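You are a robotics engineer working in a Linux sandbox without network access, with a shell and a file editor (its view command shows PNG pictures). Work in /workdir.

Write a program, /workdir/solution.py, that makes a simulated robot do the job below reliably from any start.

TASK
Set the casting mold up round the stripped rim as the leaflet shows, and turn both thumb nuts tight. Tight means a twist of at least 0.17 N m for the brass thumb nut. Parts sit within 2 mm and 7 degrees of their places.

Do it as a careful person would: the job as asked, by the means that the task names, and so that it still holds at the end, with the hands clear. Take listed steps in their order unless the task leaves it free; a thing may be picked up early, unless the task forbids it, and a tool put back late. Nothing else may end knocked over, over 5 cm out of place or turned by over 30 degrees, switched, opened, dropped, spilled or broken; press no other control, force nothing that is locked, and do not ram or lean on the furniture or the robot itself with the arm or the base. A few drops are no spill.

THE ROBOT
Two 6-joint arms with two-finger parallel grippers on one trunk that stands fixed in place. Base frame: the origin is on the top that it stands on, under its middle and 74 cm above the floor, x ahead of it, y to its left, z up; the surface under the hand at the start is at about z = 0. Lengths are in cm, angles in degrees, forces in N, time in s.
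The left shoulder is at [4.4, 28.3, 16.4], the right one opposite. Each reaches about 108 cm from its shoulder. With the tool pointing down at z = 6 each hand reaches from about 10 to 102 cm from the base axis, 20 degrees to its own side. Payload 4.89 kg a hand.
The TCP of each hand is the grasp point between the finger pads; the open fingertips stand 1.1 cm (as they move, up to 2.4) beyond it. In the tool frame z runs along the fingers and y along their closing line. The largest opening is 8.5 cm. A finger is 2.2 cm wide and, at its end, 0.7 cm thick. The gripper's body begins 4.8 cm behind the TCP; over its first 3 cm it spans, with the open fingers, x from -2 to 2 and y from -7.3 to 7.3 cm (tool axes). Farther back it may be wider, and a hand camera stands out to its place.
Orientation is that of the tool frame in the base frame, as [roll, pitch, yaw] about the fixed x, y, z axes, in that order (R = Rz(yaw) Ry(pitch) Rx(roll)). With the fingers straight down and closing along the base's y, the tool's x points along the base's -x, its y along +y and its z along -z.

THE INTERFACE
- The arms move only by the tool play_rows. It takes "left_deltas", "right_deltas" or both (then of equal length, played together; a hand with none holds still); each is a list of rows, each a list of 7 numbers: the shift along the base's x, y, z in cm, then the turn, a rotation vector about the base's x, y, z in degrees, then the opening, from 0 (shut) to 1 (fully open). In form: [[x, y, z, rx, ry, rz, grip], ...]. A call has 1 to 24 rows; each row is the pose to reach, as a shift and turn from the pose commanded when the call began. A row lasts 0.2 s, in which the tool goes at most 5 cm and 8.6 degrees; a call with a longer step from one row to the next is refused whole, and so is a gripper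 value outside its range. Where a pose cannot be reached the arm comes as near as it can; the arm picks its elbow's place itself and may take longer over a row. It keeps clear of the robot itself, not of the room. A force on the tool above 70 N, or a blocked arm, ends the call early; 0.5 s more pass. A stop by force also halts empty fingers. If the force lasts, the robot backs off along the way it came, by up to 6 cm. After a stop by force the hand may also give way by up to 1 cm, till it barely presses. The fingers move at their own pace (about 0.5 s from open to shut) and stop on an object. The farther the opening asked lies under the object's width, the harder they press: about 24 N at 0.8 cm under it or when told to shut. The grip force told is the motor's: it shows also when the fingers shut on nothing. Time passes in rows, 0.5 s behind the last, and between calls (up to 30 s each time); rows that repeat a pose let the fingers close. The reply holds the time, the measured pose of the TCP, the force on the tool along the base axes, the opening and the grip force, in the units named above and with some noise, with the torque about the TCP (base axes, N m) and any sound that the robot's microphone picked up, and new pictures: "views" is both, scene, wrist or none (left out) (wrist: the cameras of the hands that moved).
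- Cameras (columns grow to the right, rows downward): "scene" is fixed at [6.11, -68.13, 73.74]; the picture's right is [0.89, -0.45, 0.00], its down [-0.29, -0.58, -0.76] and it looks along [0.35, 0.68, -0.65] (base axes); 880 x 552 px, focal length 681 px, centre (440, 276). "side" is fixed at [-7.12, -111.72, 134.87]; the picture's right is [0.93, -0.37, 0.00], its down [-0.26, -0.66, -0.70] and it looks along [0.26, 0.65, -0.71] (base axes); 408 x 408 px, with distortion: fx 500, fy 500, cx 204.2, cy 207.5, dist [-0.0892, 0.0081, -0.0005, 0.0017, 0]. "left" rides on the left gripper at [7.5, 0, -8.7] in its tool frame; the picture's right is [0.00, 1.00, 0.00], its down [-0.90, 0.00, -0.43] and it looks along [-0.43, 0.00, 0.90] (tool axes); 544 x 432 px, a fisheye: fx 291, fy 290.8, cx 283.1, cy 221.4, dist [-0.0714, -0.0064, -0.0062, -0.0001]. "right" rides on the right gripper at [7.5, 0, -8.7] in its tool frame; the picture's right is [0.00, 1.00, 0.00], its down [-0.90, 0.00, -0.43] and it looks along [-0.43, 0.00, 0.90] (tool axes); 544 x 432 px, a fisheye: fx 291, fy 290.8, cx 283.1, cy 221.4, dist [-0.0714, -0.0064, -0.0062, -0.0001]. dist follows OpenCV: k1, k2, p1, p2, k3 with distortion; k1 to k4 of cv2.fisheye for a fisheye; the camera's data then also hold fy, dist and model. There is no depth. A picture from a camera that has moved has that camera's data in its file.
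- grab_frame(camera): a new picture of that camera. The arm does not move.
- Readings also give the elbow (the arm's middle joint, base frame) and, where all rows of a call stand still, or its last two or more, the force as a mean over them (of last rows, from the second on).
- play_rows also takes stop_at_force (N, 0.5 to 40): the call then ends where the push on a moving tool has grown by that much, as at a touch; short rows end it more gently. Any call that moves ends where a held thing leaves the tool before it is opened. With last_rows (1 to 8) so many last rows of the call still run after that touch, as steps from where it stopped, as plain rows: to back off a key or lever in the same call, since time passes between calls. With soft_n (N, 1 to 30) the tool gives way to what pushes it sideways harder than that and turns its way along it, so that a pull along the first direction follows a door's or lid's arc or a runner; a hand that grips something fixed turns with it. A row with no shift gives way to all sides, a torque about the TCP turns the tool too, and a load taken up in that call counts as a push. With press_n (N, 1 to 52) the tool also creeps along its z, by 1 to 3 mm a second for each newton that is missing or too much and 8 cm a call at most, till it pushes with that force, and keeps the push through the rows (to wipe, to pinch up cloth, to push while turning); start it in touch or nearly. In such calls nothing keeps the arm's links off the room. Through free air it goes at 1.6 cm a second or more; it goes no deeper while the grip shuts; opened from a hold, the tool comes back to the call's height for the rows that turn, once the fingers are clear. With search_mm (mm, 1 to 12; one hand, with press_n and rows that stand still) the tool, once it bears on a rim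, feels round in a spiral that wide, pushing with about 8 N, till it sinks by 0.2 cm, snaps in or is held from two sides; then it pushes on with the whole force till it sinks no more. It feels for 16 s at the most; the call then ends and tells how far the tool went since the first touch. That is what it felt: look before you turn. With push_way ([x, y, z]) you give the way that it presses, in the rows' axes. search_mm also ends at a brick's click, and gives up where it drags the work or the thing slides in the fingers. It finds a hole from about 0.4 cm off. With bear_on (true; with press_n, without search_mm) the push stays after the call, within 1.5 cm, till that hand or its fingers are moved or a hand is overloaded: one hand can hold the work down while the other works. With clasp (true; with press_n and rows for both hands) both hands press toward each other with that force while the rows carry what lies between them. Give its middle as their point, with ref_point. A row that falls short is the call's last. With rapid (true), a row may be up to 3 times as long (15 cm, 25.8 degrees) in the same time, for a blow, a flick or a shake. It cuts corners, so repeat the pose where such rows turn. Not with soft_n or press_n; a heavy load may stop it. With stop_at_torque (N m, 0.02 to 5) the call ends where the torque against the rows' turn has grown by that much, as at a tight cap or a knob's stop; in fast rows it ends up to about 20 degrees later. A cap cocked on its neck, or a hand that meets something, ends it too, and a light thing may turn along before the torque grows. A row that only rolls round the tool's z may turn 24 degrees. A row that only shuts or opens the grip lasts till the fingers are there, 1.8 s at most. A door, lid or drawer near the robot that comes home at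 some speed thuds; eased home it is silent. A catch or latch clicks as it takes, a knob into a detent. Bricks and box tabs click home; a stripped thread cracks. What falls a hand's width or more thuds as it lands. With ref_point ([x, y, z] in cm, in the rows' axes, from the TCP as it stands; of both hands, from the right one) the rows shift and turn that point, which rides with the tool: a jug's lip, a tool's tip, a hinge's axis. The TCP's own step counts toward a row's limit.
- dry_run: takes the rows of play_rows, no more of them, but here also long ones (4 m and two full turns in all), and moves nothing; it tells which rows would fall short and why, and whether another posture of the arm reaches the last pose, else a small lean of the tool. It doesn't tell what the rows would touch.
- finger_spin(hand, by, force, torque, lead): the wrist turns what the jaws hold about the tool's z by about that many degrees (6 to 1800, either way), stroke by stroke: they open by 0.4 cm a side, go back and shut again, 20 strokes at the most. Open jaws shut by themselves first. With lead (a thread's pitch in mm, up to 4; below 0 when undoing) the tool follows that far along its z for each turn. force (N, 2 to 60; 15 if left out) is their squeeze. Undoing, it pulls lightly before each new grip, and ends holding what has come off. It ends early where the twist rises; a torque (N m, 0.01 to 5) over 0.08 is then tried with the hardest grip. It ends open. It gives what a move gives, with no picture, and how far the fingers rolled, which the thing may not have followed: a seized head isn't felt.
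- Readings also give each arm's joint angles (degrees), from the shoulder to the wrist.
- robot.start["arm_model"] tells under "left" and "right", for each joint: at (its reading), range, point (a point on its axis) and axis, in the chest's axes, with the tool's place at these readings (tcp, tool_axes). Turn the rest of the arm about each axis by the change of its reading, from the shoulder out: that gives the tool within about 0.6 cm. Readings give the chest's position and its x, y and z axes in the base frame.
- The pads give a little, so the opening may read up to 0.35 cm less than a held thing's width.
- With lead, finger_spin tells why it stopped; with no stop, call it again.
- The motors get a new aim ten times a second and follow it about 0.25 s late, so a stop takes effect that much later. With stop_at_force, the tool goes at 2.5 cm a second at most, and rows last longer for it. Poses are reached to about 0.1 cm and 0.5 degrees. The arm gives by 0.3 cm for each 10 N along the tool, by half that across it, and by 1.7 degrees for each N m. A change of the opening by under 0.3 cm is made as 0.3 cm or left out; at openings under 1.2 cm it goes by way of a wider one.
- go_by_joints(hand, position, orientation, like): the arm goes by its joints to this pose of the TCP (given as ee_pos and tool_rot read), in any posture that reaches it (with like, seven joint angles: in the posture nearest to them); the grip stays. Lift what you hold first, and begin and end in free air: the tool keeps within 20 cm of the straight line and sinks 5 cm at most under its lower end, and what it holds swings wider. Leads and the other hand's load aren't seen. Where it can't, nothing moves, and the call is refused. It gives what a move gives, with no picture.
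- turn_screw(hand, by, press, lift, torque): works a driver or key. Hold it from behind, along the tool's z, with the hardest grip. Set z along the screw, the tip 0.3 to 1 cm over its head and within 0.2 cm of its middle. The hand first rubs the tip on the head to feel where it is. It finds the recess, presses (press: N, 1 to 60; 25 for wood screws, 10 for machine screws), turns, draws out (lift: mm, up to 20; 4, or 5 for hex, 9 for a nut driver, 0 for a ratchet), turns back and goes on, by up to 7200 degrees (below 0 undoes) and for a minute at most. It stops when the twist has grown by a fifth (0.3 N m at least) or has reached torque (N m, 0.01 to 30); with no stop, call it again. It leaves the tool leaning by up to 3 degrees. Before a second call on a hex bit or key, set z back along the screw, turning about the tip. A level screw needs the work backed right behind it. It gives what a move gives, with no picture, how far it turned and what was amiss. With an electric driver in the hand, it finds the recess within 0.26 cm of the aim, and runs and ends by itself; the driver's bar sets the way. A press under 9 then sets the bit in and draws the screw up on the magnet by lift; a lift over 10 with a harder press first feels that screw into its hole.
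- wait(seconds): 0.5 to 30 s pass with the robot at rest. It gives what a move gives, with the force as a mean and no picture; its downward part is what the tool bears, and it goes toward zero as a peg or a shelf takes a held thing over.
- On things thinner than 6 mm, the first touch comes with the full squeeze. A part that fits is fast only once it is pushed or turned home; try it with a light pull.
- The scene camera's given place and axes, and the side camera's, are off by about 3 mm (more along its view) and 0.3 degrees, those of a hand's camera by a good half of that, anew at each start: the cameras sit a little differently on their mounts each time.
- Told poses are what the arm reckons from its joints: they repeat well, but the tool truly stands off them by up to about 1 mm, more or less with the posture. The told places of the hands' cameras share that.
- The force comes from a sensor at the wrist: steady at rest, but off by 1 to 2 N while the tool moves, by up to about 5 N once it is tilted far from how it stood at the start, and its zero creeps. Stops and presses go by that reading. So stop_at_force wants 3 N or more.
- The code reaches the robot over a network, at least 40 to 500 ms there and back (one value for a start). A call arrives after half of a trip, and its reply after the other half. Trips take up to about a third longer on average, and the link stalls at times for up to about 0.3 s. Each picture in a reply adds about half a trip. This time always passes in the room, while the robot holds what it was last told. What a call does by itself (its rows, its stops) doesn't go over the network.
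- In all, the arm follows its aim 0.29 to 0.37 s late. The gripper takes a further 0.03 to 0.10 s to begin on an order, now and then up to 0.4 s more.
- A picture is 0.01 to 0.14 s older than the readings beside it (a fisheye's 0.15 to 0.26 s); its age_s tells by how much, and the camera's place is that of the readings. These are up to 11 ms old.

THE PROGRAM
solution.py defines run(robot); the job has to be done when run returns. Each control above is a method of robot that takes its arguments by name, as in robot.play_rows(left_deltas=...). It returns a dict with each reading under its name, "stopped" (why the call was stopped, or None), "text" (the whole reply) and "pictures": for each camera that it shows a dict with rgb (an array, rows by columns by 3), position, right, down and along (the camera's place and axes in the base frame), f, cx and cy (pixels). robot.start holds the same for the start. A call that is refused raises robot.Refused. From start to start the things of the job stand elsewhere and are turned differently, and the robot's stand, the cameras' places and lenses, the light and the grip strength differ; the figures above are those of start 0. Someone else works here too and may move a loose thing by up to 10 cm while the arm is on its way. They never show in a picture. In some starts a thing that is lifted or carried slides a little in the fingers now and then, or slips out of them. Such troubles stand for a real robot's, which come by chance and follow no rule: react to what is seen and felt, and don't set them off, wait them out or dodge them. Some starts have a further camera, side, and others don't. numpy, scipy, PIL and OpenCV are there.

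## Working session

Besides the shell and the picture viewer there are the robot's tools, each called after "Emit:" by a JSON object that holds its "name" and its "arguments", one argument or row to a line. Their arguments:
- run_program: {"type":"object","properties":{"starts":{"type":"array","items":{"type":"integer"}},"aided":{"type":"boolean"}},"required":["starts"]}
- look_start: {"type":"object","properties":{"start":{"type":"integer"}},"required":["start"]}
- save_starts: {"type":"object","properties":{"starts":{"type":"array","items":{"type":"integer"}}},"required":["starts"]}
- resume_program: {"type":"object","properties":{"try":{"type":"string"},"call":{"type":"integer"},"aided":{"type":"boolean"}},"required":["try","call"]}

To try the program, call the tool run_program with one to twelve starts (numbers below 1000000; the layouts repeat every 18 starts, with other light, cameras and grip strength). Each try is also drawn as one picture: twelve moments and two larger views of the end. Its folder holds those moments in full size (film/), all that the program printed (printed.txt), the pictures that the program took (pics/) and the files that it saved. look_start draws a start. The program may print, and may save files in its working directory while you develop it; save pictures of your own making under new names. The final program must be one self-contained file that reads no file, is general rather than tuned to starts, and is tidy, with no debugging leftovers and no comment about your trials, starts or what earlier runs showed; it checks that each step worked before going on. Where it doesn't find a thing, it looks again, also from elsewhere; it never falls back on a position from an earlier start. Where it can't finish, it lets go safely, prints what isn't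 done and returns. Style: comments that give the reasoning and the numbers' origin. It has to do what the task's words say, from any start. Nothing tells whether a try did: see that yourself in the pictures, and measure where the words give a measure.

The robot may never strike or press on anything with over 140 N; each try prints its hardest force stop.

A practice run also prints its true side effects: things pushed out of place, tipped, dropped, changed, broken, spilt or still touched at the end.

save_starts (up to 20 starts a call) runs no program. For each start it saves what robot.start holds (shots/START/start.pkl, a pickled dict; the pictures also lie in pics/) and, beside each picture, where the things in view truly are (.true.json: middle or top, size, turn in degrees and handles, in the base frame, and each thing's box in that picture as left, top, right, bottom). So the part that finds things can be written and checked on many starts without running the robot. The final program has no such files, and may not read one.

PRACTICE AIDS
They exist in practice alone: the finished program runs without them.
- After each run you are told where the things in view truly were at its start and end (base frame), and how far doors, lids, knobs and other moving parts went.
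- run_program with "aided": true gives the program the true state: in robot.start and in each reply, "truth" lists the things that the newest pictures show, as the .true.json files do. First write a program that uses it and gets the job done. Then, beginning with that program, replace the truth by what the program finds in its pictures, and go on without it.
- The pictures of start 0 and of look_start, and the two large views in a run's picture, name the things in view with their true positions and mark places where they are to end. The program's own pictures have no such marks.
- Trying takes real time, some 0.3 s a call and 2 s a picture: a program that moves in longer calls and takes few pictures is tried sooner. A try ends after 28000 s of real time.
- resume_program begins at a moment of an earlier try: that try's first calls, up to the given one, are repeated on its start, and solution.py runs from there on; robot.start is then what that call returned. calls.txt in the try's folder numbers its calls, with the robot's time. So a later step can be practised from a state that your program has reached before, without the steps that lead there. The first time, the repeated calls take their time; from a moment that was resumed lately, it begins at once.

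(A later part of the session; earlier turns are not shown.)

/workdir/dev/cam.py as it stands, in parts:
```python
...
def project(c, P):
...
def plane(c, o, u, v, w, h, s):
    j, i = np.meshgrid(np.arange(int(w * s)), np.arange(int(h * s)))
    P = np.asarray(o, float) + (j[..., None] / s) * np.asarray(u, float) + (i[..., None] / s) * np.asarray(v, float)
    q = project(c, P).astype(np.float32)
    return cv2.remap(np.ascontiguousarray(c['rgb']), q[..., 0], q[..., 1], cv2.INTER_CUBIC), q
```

Emit:
{"name": "run_program", "arguments": {
  "starts": [0]
}}

```text
start 0: the program ran to its end; ended at 159 s after 113 calls; force stops 0; side effects: none; picture: runs/004_start0/film.png
truly, at the start (base frame, cm): green pattern plate middle [44.3, 14.5, 1.5], turned -90.0 degrees; stripped master rim middle [21.8, -15.7, 1.5], turned -12.0 degrees; red pouring cone middle [16.3, 14.7, 1.6], turned 160.0 degrees; yellow register dome middle [26.2, -14.3, 1.4], turned -117.0 degrees; yellow register dome middle [16.6, -9.9, 0.8], turned 77.0 degrees; long mold wall middle [32.0, 22.5, 3.2], turned -90.0 degrees; short mold wall middle [25.2, 22.5, 3.2], turned -90.0 degrees; long mold wall middle [35.4, 22.5, 3.2], turned -90.0 degrees; short mold wall middle [28.6, 22.5, 3.2], turned -90.0 degrees; black clamp frame middle [42.8, -27.0, 1.0], turned -90.0 degrees; brass thumb nut middle [24.8, -26.2, 1.3], turned 124.0 degrees; brass thumb nut middle [34.9, -28.2, 1.3], turned -136.0 degrees; casting mold leaflet middle [60.9, -4.0, 13.9], turned -90.0 degrees; slotted wall stand middle [30.3, 22.5, 1.3], turned -90.0 degrees; shipping label middle [25.5, -48.0, 7.5], turned -90.0 degrees; mold base middle [38.3, -4.0, 4.4], turned -90.0 degrees
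truly, at the end (base frame, cm): green pattern plate middle [44.3, 14.5, 1.5], turned -90.0 degrees; stripped master rim middle [21.8, -15.7, 1.5], turned -12.0 degrees; red pouring cone middle [13.4, 19.4, 1.6], turned 160.0 degrees; yellow register dome middle [26.2, -14.3, 1.4], turned -117.0 degrees; yellow register dome middle [16.6, -9.9, 0.8], turned 77.0 degrees; long mold wall middle [32.0, 22.5, 3.2], turned -90.0 degrees; short mold wall middle [25.2, 22.5, 3.2], turned -90.0 degrees; long mold wall middle [35.4, 22.5, 3.2], turned -90.0 degrees; short mold wall middle [28.6, 22.5, 3.2], turned -90.0 degrees; black clamp frame middle [42.8, -27.0, 1.0], turned -90.0 degrees; brass thumb nut middle [24.8, -26.2, 1.3], turned 124.0 degrees; brass thumb nut middle [34.9, -28.2, 1.3], turned -136.0 degrees; slotted wall stand middle [30.3, 22.5, 1.3], turned -90.0 degrees; mold base middle [38.3, -4.0, 4.4], turned -90.0 degrees; shipping label middle [25.5, -48.0, 7.5], turned -90.0 degrees; label feeder middle [28.1, -48.0, 3.8], turned -90.0 degrees
```

```bash
cd /workdir; cat > dev/mont.py <<'EOF'
import sys, pickle, numpy as np, cv2
from PIL import Image
sys.path.insert(0,'/workdir/dev')
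from cam import *
def load(f): return pickle.load(open(f,'rb'))
def crop(c, P, half, out):
    q = project(c, P)
    M = np.array([[2*half/out,0,q[0]-half],[0,2*half/out,q[1]-half]])
    return cv2.warpAffine(np.ascontiguousarray(c['rgb']), M, (out,out), flags=cv2.INTER_CUBIC|cv2.WARP_INVERSE_MAP)
def grid(ims, cols, f='/tmp/m.png'):
    h=max(i.shape[0] for i in ims); w=max(i.shape[1] for i in ims)
    rows=(len(ims)+cols-1)//cols
    o=np.zeros((rows*h,cols*w,3),np.uint8)
    for k,i in enumerate(ims):
        if i.ndim==2: i=np.dstack([i]*3)
        o[k//cols*h:k//cols*h+i.shape[0],k%cols*w:k%cols*w+i.shape[1]]=i
    Image.fromarray(o).save(f)
EOF
python3 -c "
import sys; sys.path.insert(0,'dev')
from mont import *
d='runs/004_start0/'
grid([load(d+'base%d.pkl'%k)['rgb'] for k in range(6)],3)
grid([crop(load(d+'base%s%d.pkl'%(s,k)),[38.3,y,4],130,520) for s,y in (('R',-9.5),('L',1.5)) for k in range(3)],3,'/tmp/m2.png')
"
```

```text
(no output)
```

View /tmp/m.png

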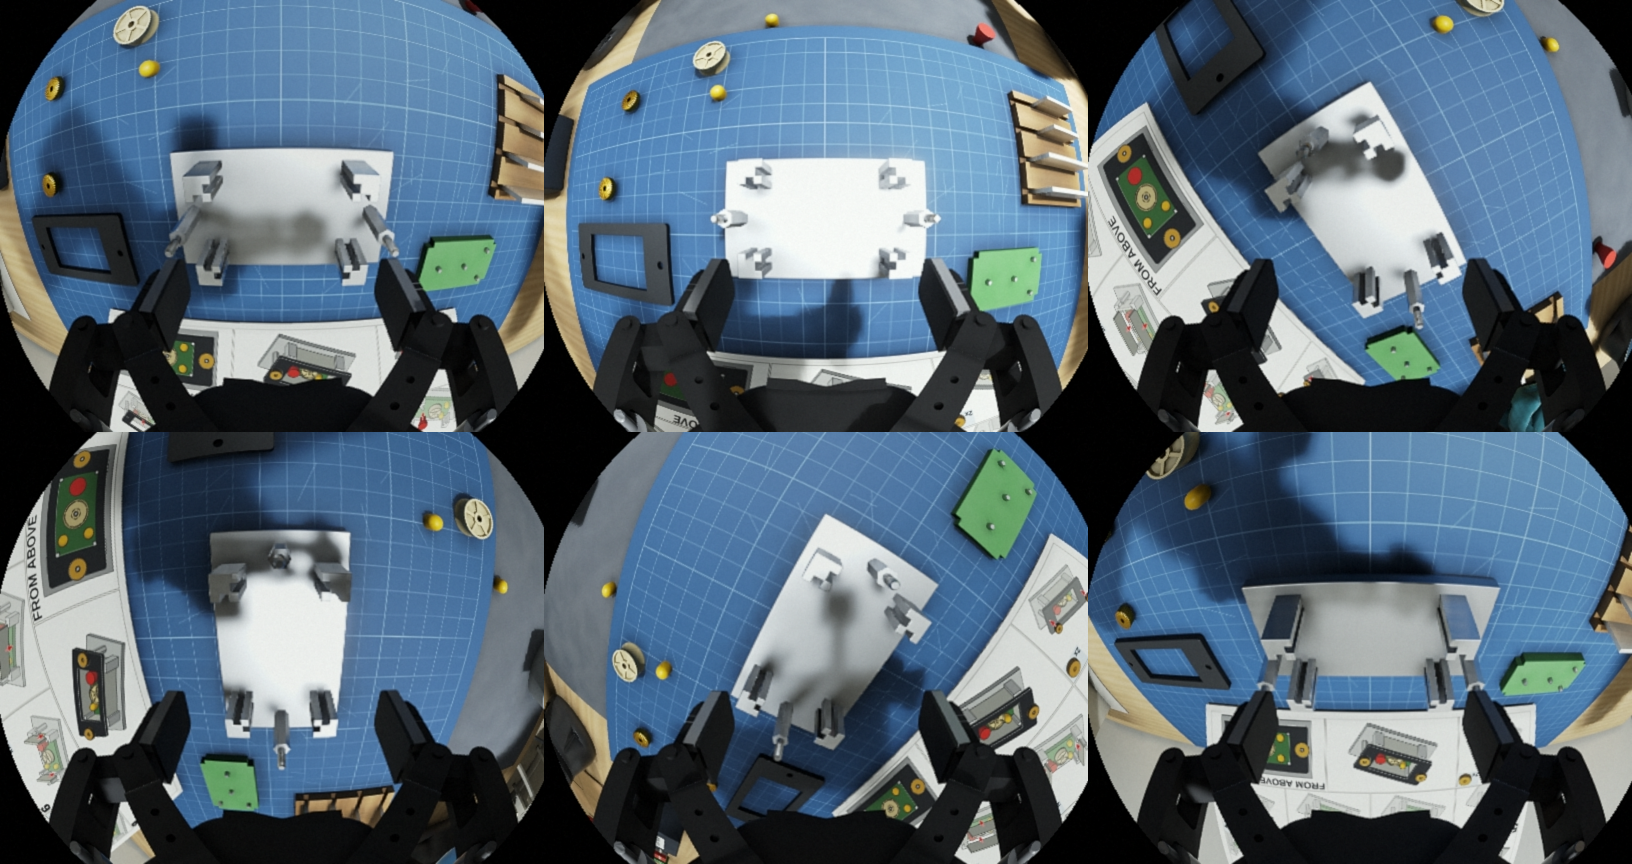

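View /tmp/m2.png

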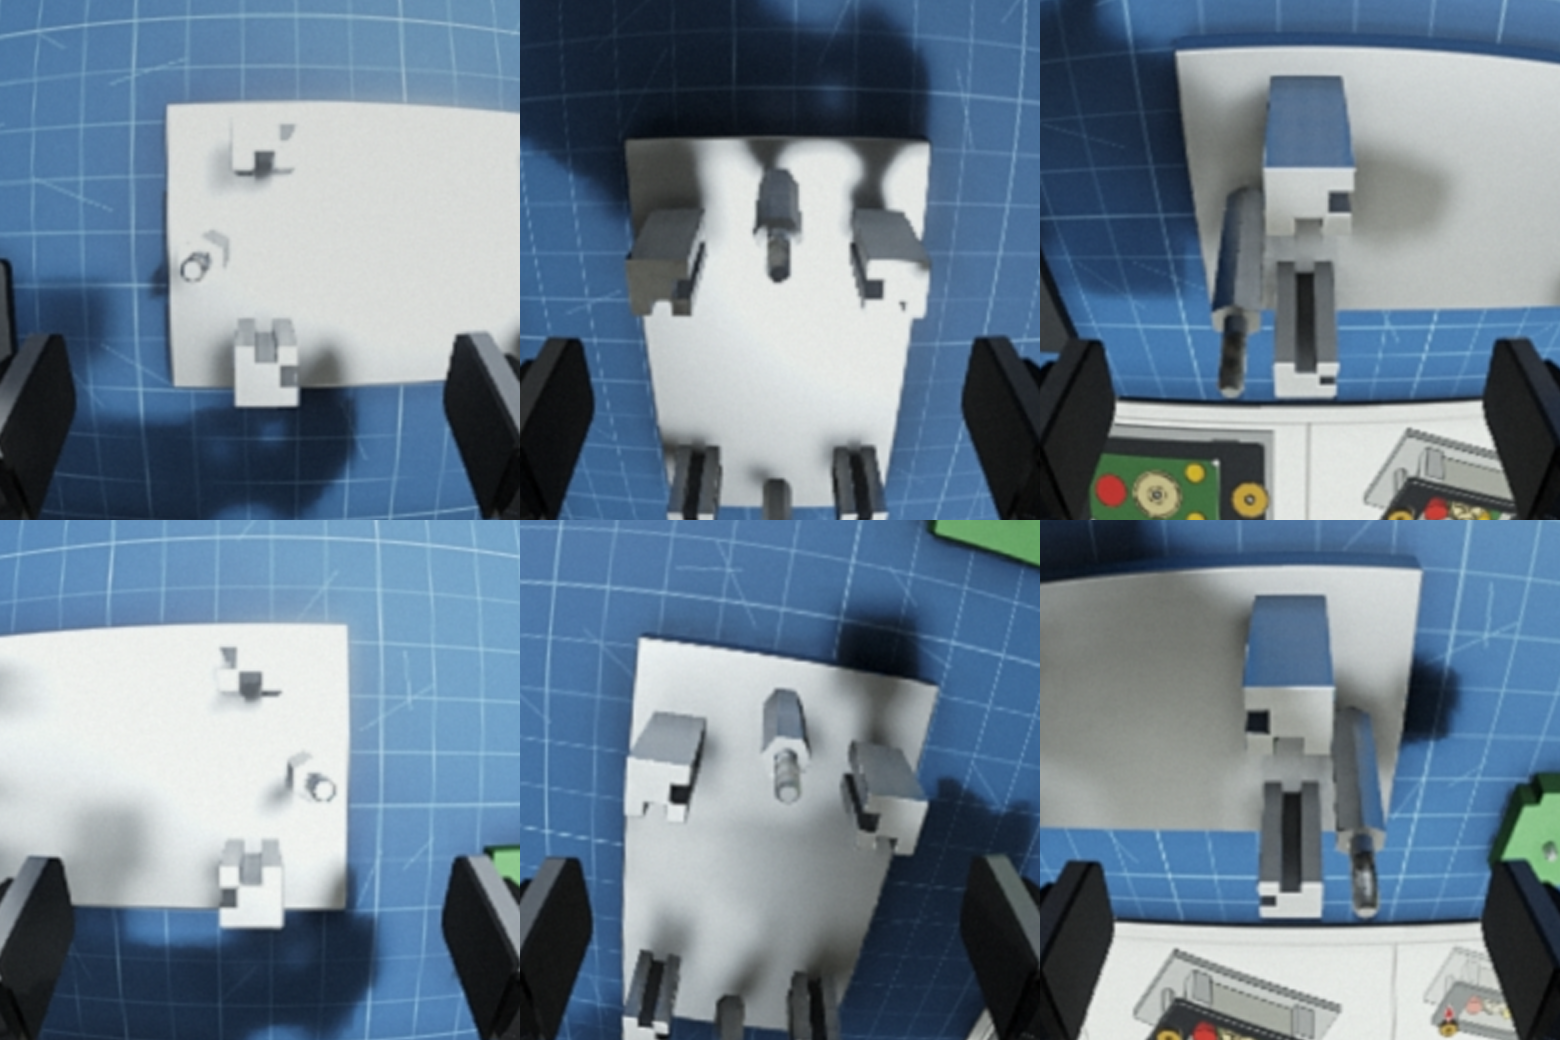

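```bash
cd /workdir; python3 -c "
import sys; sys.path.insert(0,'dev')
from mont import *
d='runs/004_start0/'
ims=[crop(load(d+'nut%d.pkl'%k),[34.9,-28.2,1.4],48,384) for k in range(3)]
ims+=[crop(load(d+'rim%d.pkl'%k),[21.8,-15.7,1.5],56,384) for k in (0,)]
ims+=[crop(load(d+'rim%d.pkl'%k),[21.8,-15.7,1.5],56,384) for k in (2,)]
ims+=[crop(load(d+'dome%d.pkl'%k),[26.2,-14.3,1.5],32,384) for k in (0,2)]
ims+=[crop(load(d+'cone%d.pkl'%k),[13.4,19.4,1.6],56,384) for k in (2,)]
ims+=[crop(load(d+'plate%d.pkl'%k),[44.3,14.5,1.5],125,384) for k in range(4)]
grid(ims,4)
ims=[load(d+'stand%d.pkl'%k)['rgb'] for k in (1,2,3,4)]+[load(d+'frame%d.pkl'%k)['rgb'] for k in (0,2)]
grid(ims,3,'/tmp/m2.png')
"
```

```text
(no output)
```

View /tmp/m.png

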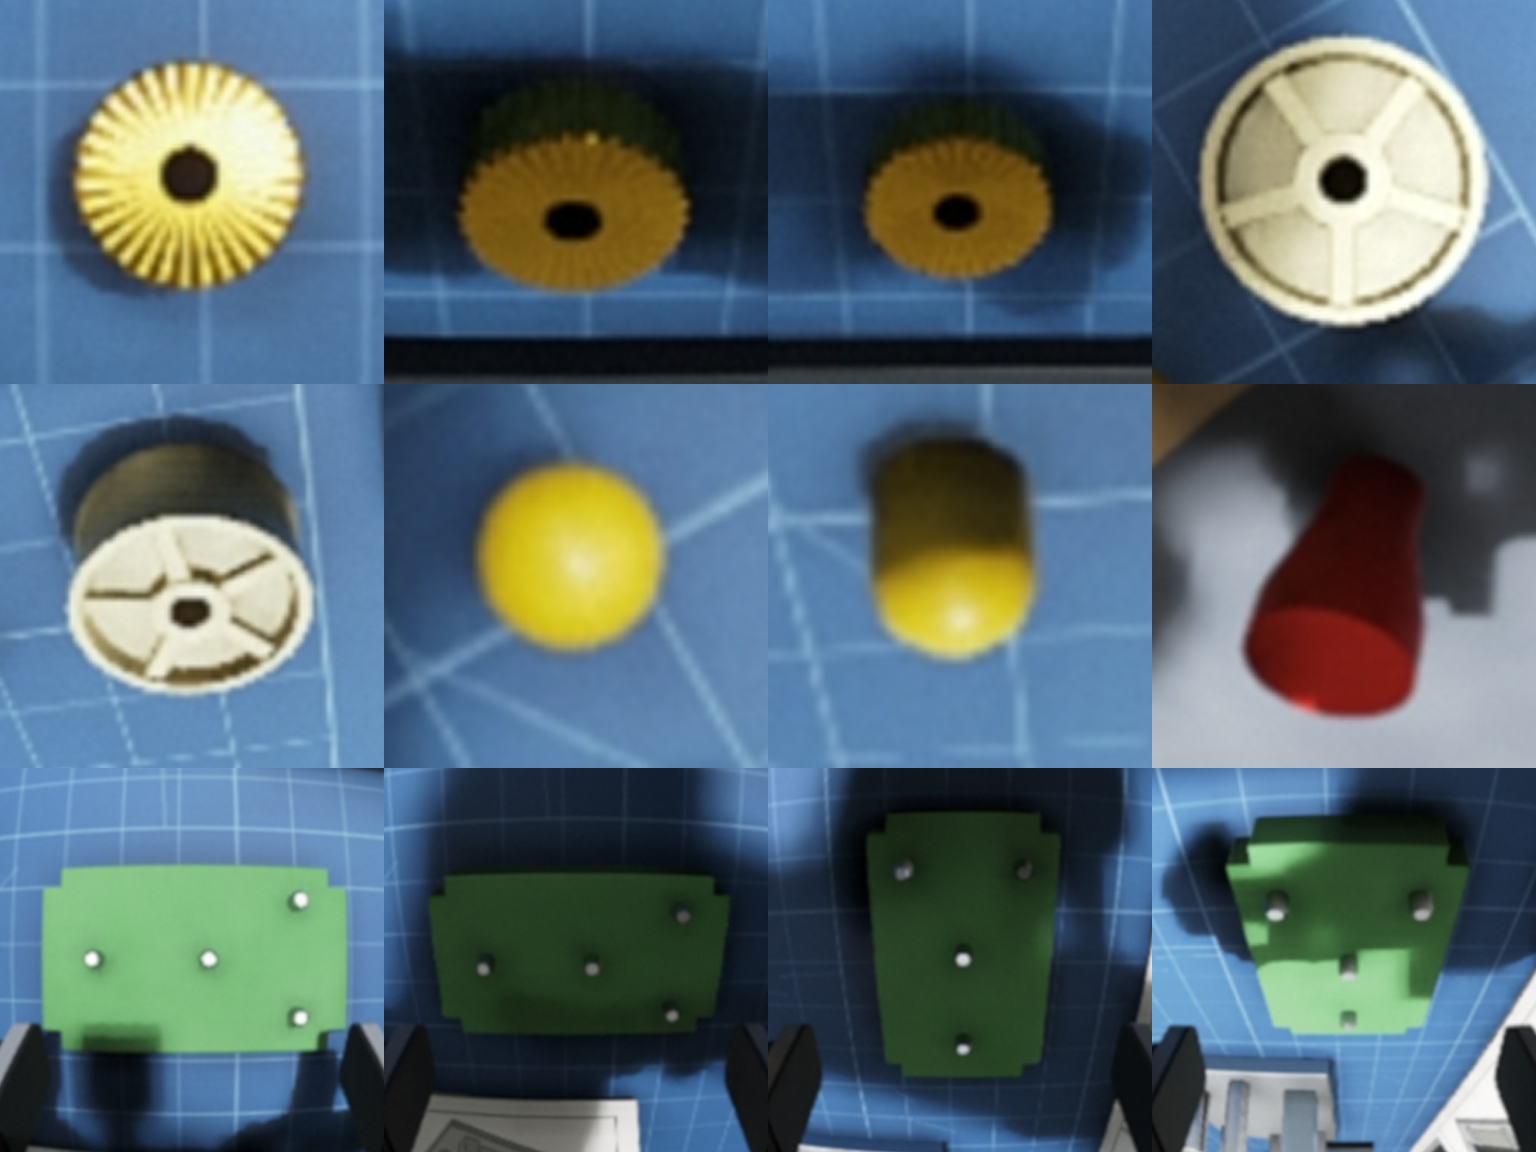

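View /tmp/m2.png

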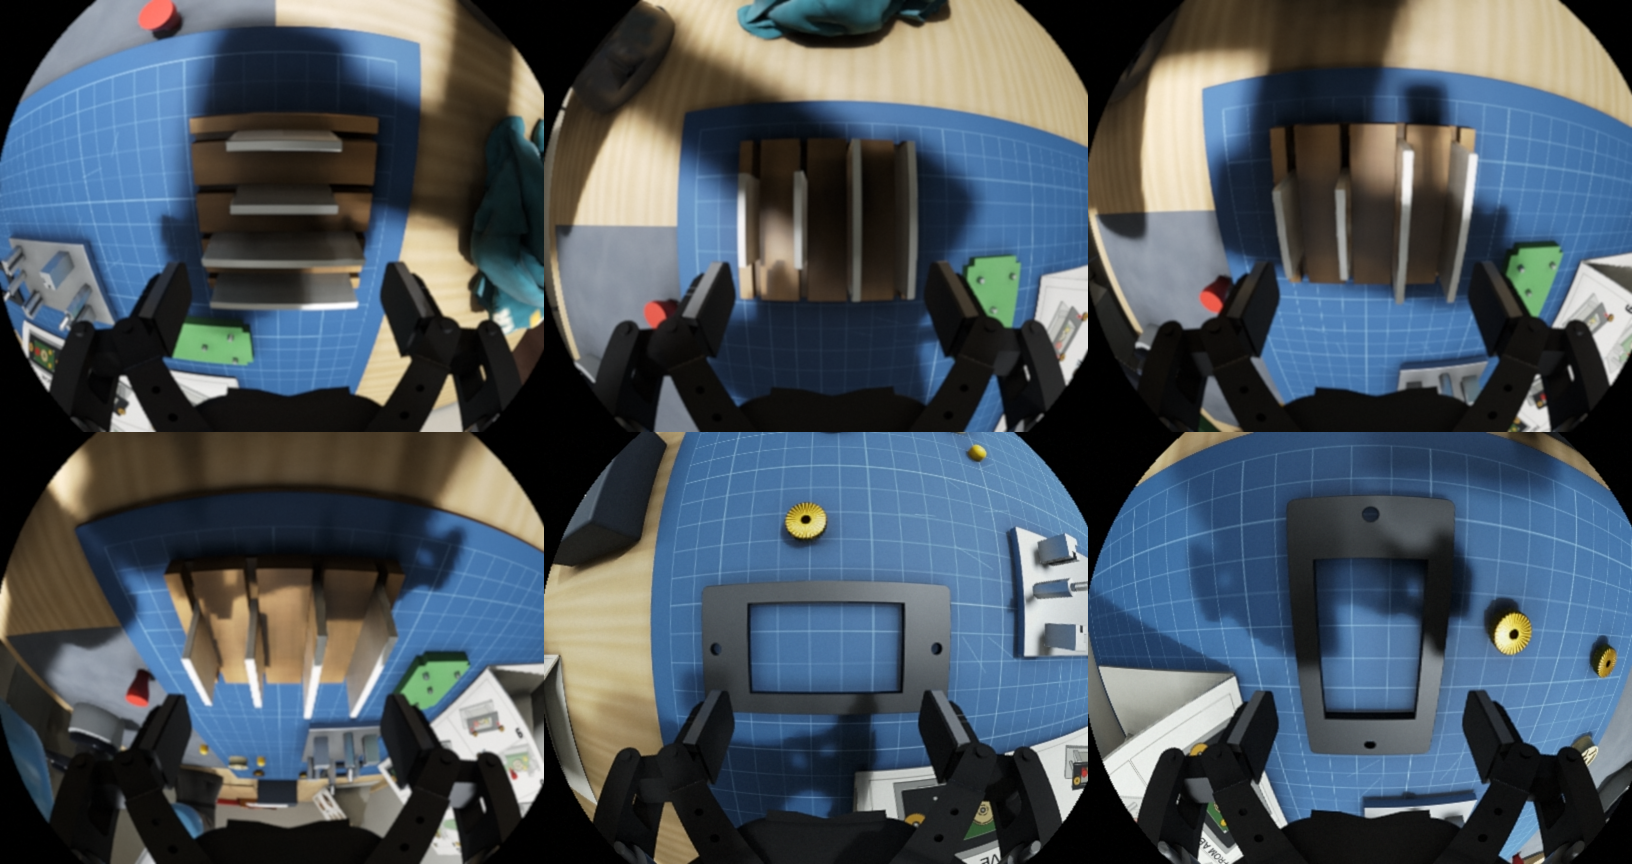

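```bash
cd /workdir; cat >> dev/mont.py <<'EOF'
def ray(c, uv):
    uv=np.asarray(uv,float)
    x=(uv[...,0]-c['cx'])/c['f']; y=(uv[...,1]-c['cy'])/c.get('fy',c['f'])
    d=np.hypot(x,y)+1e-12; t=d.copy(); k=c['dist']
    for _ in range(20):
        t2=t*t; t=d/(1+t2*(k[0]+t2*(k[1]+t2*(k[2]+t2*k[3]))))
    s=np.sin(t)/d
    return (x*s)[...,None]*c['right']+(y*s)[...,None]*c['down']+np.cos(t)[...,None]*c['along']
def top(c, ctr, z, w, h, s, ticks=1.0, gain=1.0):
    # picture right = +y, down = +x ; ctr = (x,y)
    im,_=plane(c,[ctr[0]-h/2,ctr[1]-w/2,z],[0,1,0],[1,0,0],w,h,s)
    im=np.clip(255*(im/255.)**(1/gain),0,255).astype(np.uint8)
    if ticks:
        for a in np.arange(np.ceil(-w/2/ticks),w/2/ticks):
            for b in np.arange(np.ceil(-h/2/ticks),h/2/ticks):
                cv2.circle(im,(int(round((a*ticks+w/2)*s)),int(round((b*ticks+h/2)*s))),1,(255,0,255),-1)
    return im
EOF
python3 -c "
import sys; sys.path.insert(0,'dev')
from mont import *
d='runs/004_start0/'
# plane sweep for the post tops
cs=[load(d+n+'.pkl') for n in ('base0','base3','base4','baseL1','baseL2')]
ims=[]
for z in (4.4,4.7,5.0):
    ims+= [top(c,[38.3-3.3,-4+5.3],z,4,4,80) for c in cs]
grid(ims,5)
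"
```

```text
(no output)
```

View /tmp/m.png

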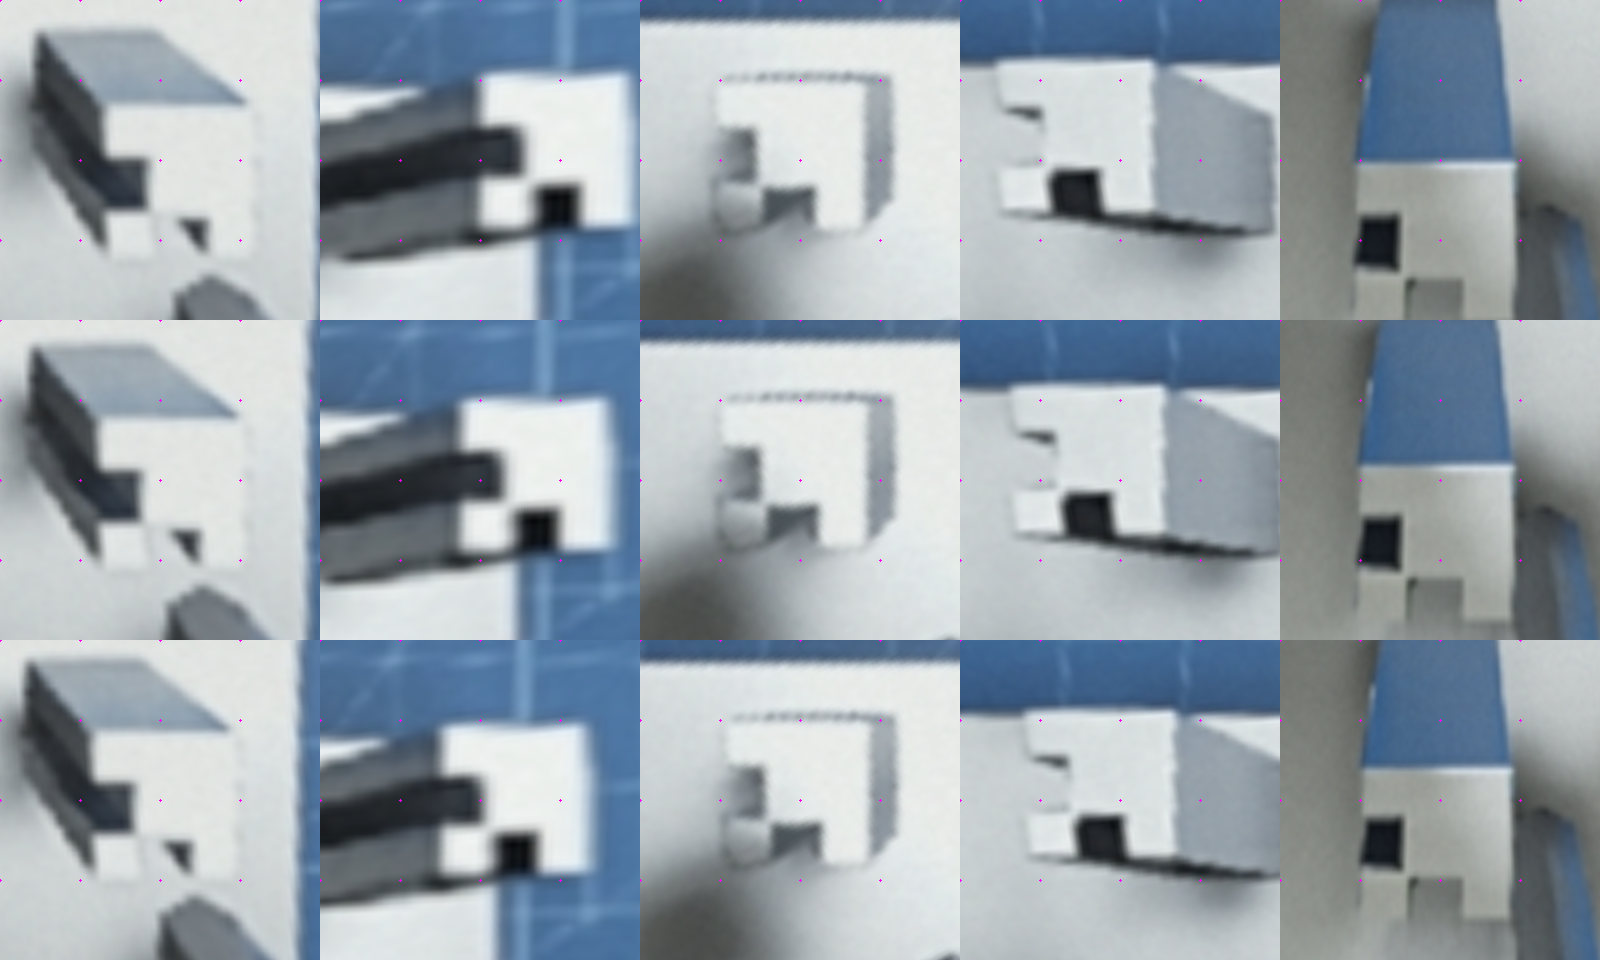

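```bash
cd /workdir; cat > dev/fitlab.py <<'EOF'
"""dev tool: parametric wire-frame fit over several views"""
import sys; sys.path.insert(0,'/workdir/dev')
from mont import *
from scipy.spatial.transform import Rotation as Rot
from scipy import ndimage as ndi
def rz(a): return Rot.from_euler('z', a, degrees=True).as_matrix()
def box(x0,x1,y0,y1):
    x0,x1=sorted((x0,x1)); y0,y1=sorted((y0,y1))
    return np.array([[x0,y0],[x1,y0],[x1,y1],[x0,y1]],float)
def ngon(cx,cy,r,n=24,a0=0):
    a=np.radians(a0)+np.arange(n)*2*np.pi/n
    return np.c_[cx+r*np.cos(a),cy+r*np.sin(a)]
def solid(poly,z0,z1,sh=0.01):
    e=np.roll(poly,-1,0)-poly; n=np.c_[e[:,1],-e[:,0]]; n/=np.linalg.norm(n,axis=1)[:,None]
    N=np.r_[np.c_[n,0*n[:,0]],[[0,0,1],[0,0,-1]]]; d=np.r_[(n*poly).sum(1),z1,-z0]-sh
    return N,d
def hidden(P,eye,solids):
    h=np.zeros(len(P),bool); D=eye-P
    for N,d in solids:
        a=D@N.T; b=d-P@N.T
        with np.errstate(all='ignore'): t=b/a
        lo=np.where(a<0,t,-np.inf).max(1); hi=np.where(a>0,t,np.inf).min(1)
        h|=(np.maximum(lo,0)<np.minimum(hi,1))&~((a==0)&(b<0)).any(1)
    return h
class M:
    def __init__(s): s.P=[]; s.T=[]; s.S=[]; s.tag=[]
    def seg(s,a,b,n,tag=0,m=0.12):
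        a=np.array(a,float); b=np.array(b,float); L=np.linalg.norm(b-a); e=min(m/L,0.5)
        for t in np.linspace(e,1-e,n): s.P.append(a+(b-a)*t); s.T.append((b-a)/L); s.tag.append(tag)
    def loop(s,poly,z,ns,tag=0):
        for i,(a,b) in enumerate(zip(poly,np.roll(poly,-1,0))): s.seg([*a,z],[*b,z],ns[i%len(ns)],tag)
    def circle(s,c,r,z,n=32,tag=0):
        for a in np.arange(n)*2*np.pi/n:
            s.P.append([c[0]+r*np.cos(a),c[1]+r*np.sin(a),z]); s.T.append([-np.sin(a),np.cos(a),0]); s.tag.append(tag)
    def side(s,c,r0,z0,r1,z1,eye,n=6,tag=0):
        # silhouette lines of a frustum
        e=eye[:2]-np.array(c); D=np.linalg.norm(e); a0=np.arctan2(e[1],e[0])
        q=(r0+(r1-r0)/(z1-z0)*(eye[2]-z0))/D
        da=np.arccos(np.clip(q,-1,1))
        for sg in (1,-1):
            u=np.array([np.cos(a0+sg*da),np.sin(a0+sg*da)])
            s.seg([*(c+r0*u),z0],[*(c+r1*u),z1],n,tag if abs(q)<1 else -1,m=0.05)
    def done(s):
        s.P=np.array(s.P,float); s.T=np.array(s.T,float); s.tag=np.array(s.tag); return s
def corrected(c,he,dv=None):
    A=np.array([c['right'],c['down'],c['along']]).T
    U,_,V=np.linalg.svd(A); A=U@V
    c2=dict(c); c2['position']=c['position']+A@he[:3]; A=A@Rot.from_rotvec(he[3:6],degrees=True).as_matrix()
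    if dv is not None:
        c2['position']=c2['position']+dv[:3]; A=Rot.from_rotvec(dv[3:],degrees=True).as_matrix()@A
    c2['right'],c2['down'],c2['along']=A.T
    return c2
def finger_mask(c):
    m=np.zeros((432,544),np.uint8)
    for sg in (1,-1):
        pts=np.array([[88,252],[125,252],[170,310],[225,315],[260,440],[0,440],[0,372],[60,372],[90,320]])
        cv2.fillPoly(m,[np.c_[283+sg*pts[:,0],pts[:,1]].astype(np.int32)],1)
    y,x=np.mgrid[:432,:544]
    return (m>0)|(np.hypot(x-283,y-221)>270)
def measure(c,q,n,L,gamma=1.0):
    img=c.setdefault('_f',(c['rgb'].astype(np.float32)/255)**gamma*255)
    s=np.arange(-L-1.5,L+1.51,0.25); t=np.c_[-n[:,1],n[:,0]]
    prof=0
    for o in (-0.7,0,0.7):
        X=(q[:,None]+s[None,:,None]*n[:,None]+o*t[:,None]).astype(np.float32)
        prof=prof+np.stack([ndi.map_coordinates(img[...,k],[X[...,1],X[...,0]],order=1,mode='nearest') for k in range(3)],-1)/3
    g=np.linalg.norm(ndi.gaussian_filter1d(prof,2.5,axis=1,order=1),axis=2)*4
    inner=slice(6,-6)
    w=g[:,inner]*np.exp(-0.5*(s[inner]/(L*0.9))**2)*((g[:,inner]>=g[:,5:-7])&(g[:,inner]>=g[:,7:-5]))
    i=w.argmax(1)+6; k=np.arange(len(q))
    a,b,d=g[k,i-1],g[k,i],g[k,i+1]
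    off=s[i]+0.25*np.clip(0.5*(a-d)/np.minimum(a-2*b+d,-1e-6),-1,1)
    return off,np.where(w.max(1)>0,b,0)
def fit(build,par,free,cams,he=None,he_free=True,Ls=(5,4,3,2,2,1.5,1.5),kin=(0.03,0.03),prior={},gamma=1.0,mask=True,bias=False):
    par=dict(par); he=np.zeros(6) if he is None else he.copy(); dv=np.zeros((len(cams),6)); p0=dict(par)
    def pose(p): return rz(p['yaw']),np.array([p['x'],p['y'],p['z']])
    def pts(p,c):
        R,t=pose(p); m=build(p,(c['position']-t)@R); return m,m.P@R.T+t,m.T@R.T
    nf=len(free); N=nf+6+6*len(cams)
    for L in Ls:
        Js=[];rs=[];ws=[];dbg=[]
        for k,c0 in enumerate(cams):
            c=corrected(c0,he,dv[k]); m,P,T=pts(par,c); R,t=pose(par)
            q=project(c,P); tq=project(c,P+0.01*T)-q; tq/=np.linalg.norm(tq,axis=1)[:,None]+1e-12; n=np.c_[-tq[:,1],tq[:,0]]
            ok=~hidden(m.P,(c['position']-t)@R,m.S)&(q>4).all(1)&(q<[539,427]).all(1)&(m.tag>=0)
            if mask:
                fm=finger_mask(c); qi=np.clip(q.round().astype(int),0,[543,431]); ok&=~fm[qi[:,1],qi[:,0]]
            if not ok.any(): dbg.append((q[ok],n[ok],np.zeros(0),np.zeros(0))); continue
            off,st=measure(c0,q[ok],n[ok],L,gamma)
            J=np.zeros((ok.sum(),N))
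            for j,f in enumerate(free):
                p=dict(par); p[f]+=1e-3; J[:,j]=((project(c,pts(p,c)[1])-q)*n).sum(1)[ok]/1e-3
            for j in range(6):
                e=np.zeros(6); e[j]=1e-3
                J[:,nf+j]=((project(corrected(c0,he+e,dv[k]),P)-q)*n).sum(1)[ok]/1e-3
                J[:,nf+6+6*k+j]=((project(corrected(c0,he,dv[k]+e),P)-q)*n).sum(1)[ok]/1e-3
            w=np.clip((st-3)/10,0,1); Js.append(J); rs.append(off); ws.append(w); dbg.append((q[ok],n[ok],off,w))
        J=np.vstack(Js); r=np.concatenate(rs); w0=np.concatenate(ws)
        sig=np.r_[[prior.get(f,1.0) if f!='yaw' else 5 for f in free],([0.17]*3+[0.17]*3) if he_free else [1e-5]*6,np.tile([kin[0]]*3+[kin[1]]*3,len(cams))]
        x0=np.r_[[par[f]-p0[f] for f in free],he if he_free else np.zeros(6),dv.ravel()]
        d=np.zeros(N)
        for it in range(8):
            e=r-J@d; w=w0/(1+(e/(0.25*L))**2)**2/0.6**2
            H=J.T@(J*w[:,None])+np.diag(sig**-2.); d=np.linalg.solve(H,J.T@(w*r)-x0/sig**2)
        for j,f in enumerate(free): par[f]+=d[j]
        he+=d[nf:nf+6]; dv+=d[nf+6:].reshape(-1,6)
    sd=np.sqrt(np.diag(np.linalg.inv(H)))
    print('  '.join('%s=%.3f(%.3f)'%(f,par[f],sd[j]) for j,f in enumerate(free)))
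    print('he',he.round(3),sd[nf:nf+6].round(3),'rms',np.sqrt((w*e*e).sum()/w.sum()).round(3),'n',len(r))
    return par,he,dv,dbg
def overlay(c,d,zoom=3,pad=12):
    q,n,off,w=d; lo=np.maximum(q.min(0)-pad,0).astype(int); hi=np.minimum(q.max(0)+pad,[544,432]).astype(int)
    im=cv2.resize(np.ascontiguousarray(c['rgb'][lo[1]:hi[1],lo[0]:hi[0]]),None,fx=zoom,fy=zoom,interpolation=cv2.INTER_CUBIC)
    for p,o,ww in zip(q,off,w):
        cv2.circle(im,tuple(((p-lo+0.5)*zoom-0.5).round().astype(int).tolist()),1,(0,255,0) if abs(o)<0.6 and ww>0.3 else (255,0,0),-1)
    return im
EOF
cat > dev/m_base.py <<'EOF'
from fitlab import *
def base(p,eye):
    m=M(); sl=box(-p['L'],p['L'],-p['W'],p['W'])
    m.loop(sl,p['h'],[40,24]); m.loop(sl,0,[20,12]); m.S.append(solid(sl,0,p['h']))
    for sx in (1,-1):
        for sy in (1,-1):
            a0,a1,a2,a3,b0,b1,b2,b3,da,db=[p[k] for k in 'a0 a1 a2 a3 b0 b1 b2 b3 da db'.split()]
            poly=np.array([[a0,b0],[a1,b0],[a1,db],[a2,db],[a2,b0],[a3,b0],[a3,b3],[a0,b3],[a0,b2],[da,b2],[da,b1],[a0,b1]])*[sx,sy]
            m.loop(poly,p['H'],[2,2,2,2,2,6,6,2,2,2,2,2])
            for i in (0,5,6,7,1,4,8,11): m.seg([*poly[i],p['h']],[*poly[i],p['H']],6,m=0.3)
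            m.seg([*poly[5],p['h']],[*poly[6],p['h']],5); m.seg([*poly[6],p['h']],[*poly[7],p['h']],5)
            for b in (box(sx*a0,sx*a1,sy*b0,sy*b1),box(sx*a2,sx*a3,sy*b0,sy*b3),box(sx*a0,sx*a3,sy*b2,sy*b3),box(sx*da,sx*a3,sy*db,sy*b3)):
                m.S.append(solid(b,p['h'],p['H']))
        hx=ngon(sx*p['s'],0,p['hr'],6,0)
        m.loop(hx,p['hh'],[2]); m.S.append(solid(hx,p['h'],p['hh']))
        for v in hx: m.seg([*v,p['h']],[*v,p['hh']],6,m=0.3)
        c=np.array([sx*p['s'],0]); m.circle(c,p['sr'],p['sh'],12); m.side(c,p['sr'],p['hh']+0.3,p['sr'],p['sh']-0.1,eye,8)
        m.S.append(solid(ngon(*c,p['sr']-0.02,12),p['hh'],p['sh']))
    return m.done()
par=dict(x=38.3,y=-4,z=0.6,yaw=-90,L=8.6,W=5,h=0.8,H=4.8,a0=4.4,a1=4.95,a2=5.55,a3=6.2,b0=2.4,b1=2.95,b2=3.55,b3=4.2,da=4.95,db=2.95,s=7.0,hr=0.65,hh=5.6,sr=0.3,sh=7.6)
if __name__=='__main__':
    d='/workdir/runs/004_start0/'
    cs=[load(d+n+'.pkl') for n in ['base%d'%k for k in range(6)]+['base%s%d'%(s,k) for s in 'RL' for k in range(3)]]
    par,he,dv,dbg=fit(base,par,['x','y','yaw','h','H','s','hh'],cs,Ls=(7,6,5,4,3))
    par,he,dv,dbg=fit(base,par,[k for k in par if k not in('z',)],cs,he=he,Ls=(4,3,3,2,2,1.5,1.5))
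    print(dv.round(3))
    grid([overlay(cs[k],dbg[k]) for k in (0,3,10,8)],2)
    np.save('/tmp/he_right.npy',he)
EOF
cd dev; time python3 m_base.py
```

```text
x=38.284(0.012)  y=-3.983(0.013)  yaw=-90.099(0.064)  h=1.022(0.010)  H=5.101(0.010)  s=7.009(0.003)  hh=5.543(0.012)
he [ 0.046  0.081 -0.138 -0.103  0.166  0.149] [0.018 0.014 0.013 0.025 0.035 0.058] rms 0.368 n 5818
x=38.279(0.012)  y=-3.979(0.013)  yaw=-90.116(0.068)  L=8.557(0.019)  W=4.959(0.011)  h=1.223(0.027)  H=5.264(0.027)  a0=4.410(0.010)  a1=4.994(0.012)  a2=5.588(0.013)  a3=6.183(0.014)  b0=2.418(0.006)  b1=2.996(0.008)  b2=3.592(0.009)  b3=4.183(0.010)  da=4.894(0.012)  db=2.895(0.009)  s=6.985(0.016)  hr=0.647(0.004)  hh=5.704(0.028)  sr=0.290(0.003)  sh=7.597(0.030)
he [ 0.044  0.132 -0.215 -0.17   0.172  0.147] [0.018 0.019 0.049 0.028 0.038 0.061] rms 0.2 n 5835
[[ 0.012  0.027 -0.006  0.011  0.005 -0.   ]
 [ 0.009 -0.02  -0.013 -0.011 -0.011  0.002]
 [ 0.005  0.003 -0.     0.007 -0.005  0.001]
 [-0.005  0.     0.001  0.    -0.001  0.002]
 [ 0.008 -0.009  0.009  0.003 -0.    -0.   ]
 [-0.002  0.023  0.007  0.005  0.001  0.007]
 [ 0.009 -0.002 -0.017 -0.002 -0.004  0.001]
 [-0.005  0.008  0.012  0.001  0.001  0.005]
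 [-0.018 -0.018 -0.021  0.005 -0.005 -0.004]
 [-0.01  -0.015  0.014 -0.002  0.003 -0.008]
 [ 0.009  0.018  0.007  0.006 -0.     0.007]
 [-0.013 -0.013 -0.002 -0.003  0.009 -0.004]]
real	0m18.774s
user	0m19.363s
sys	0m0.342s
```

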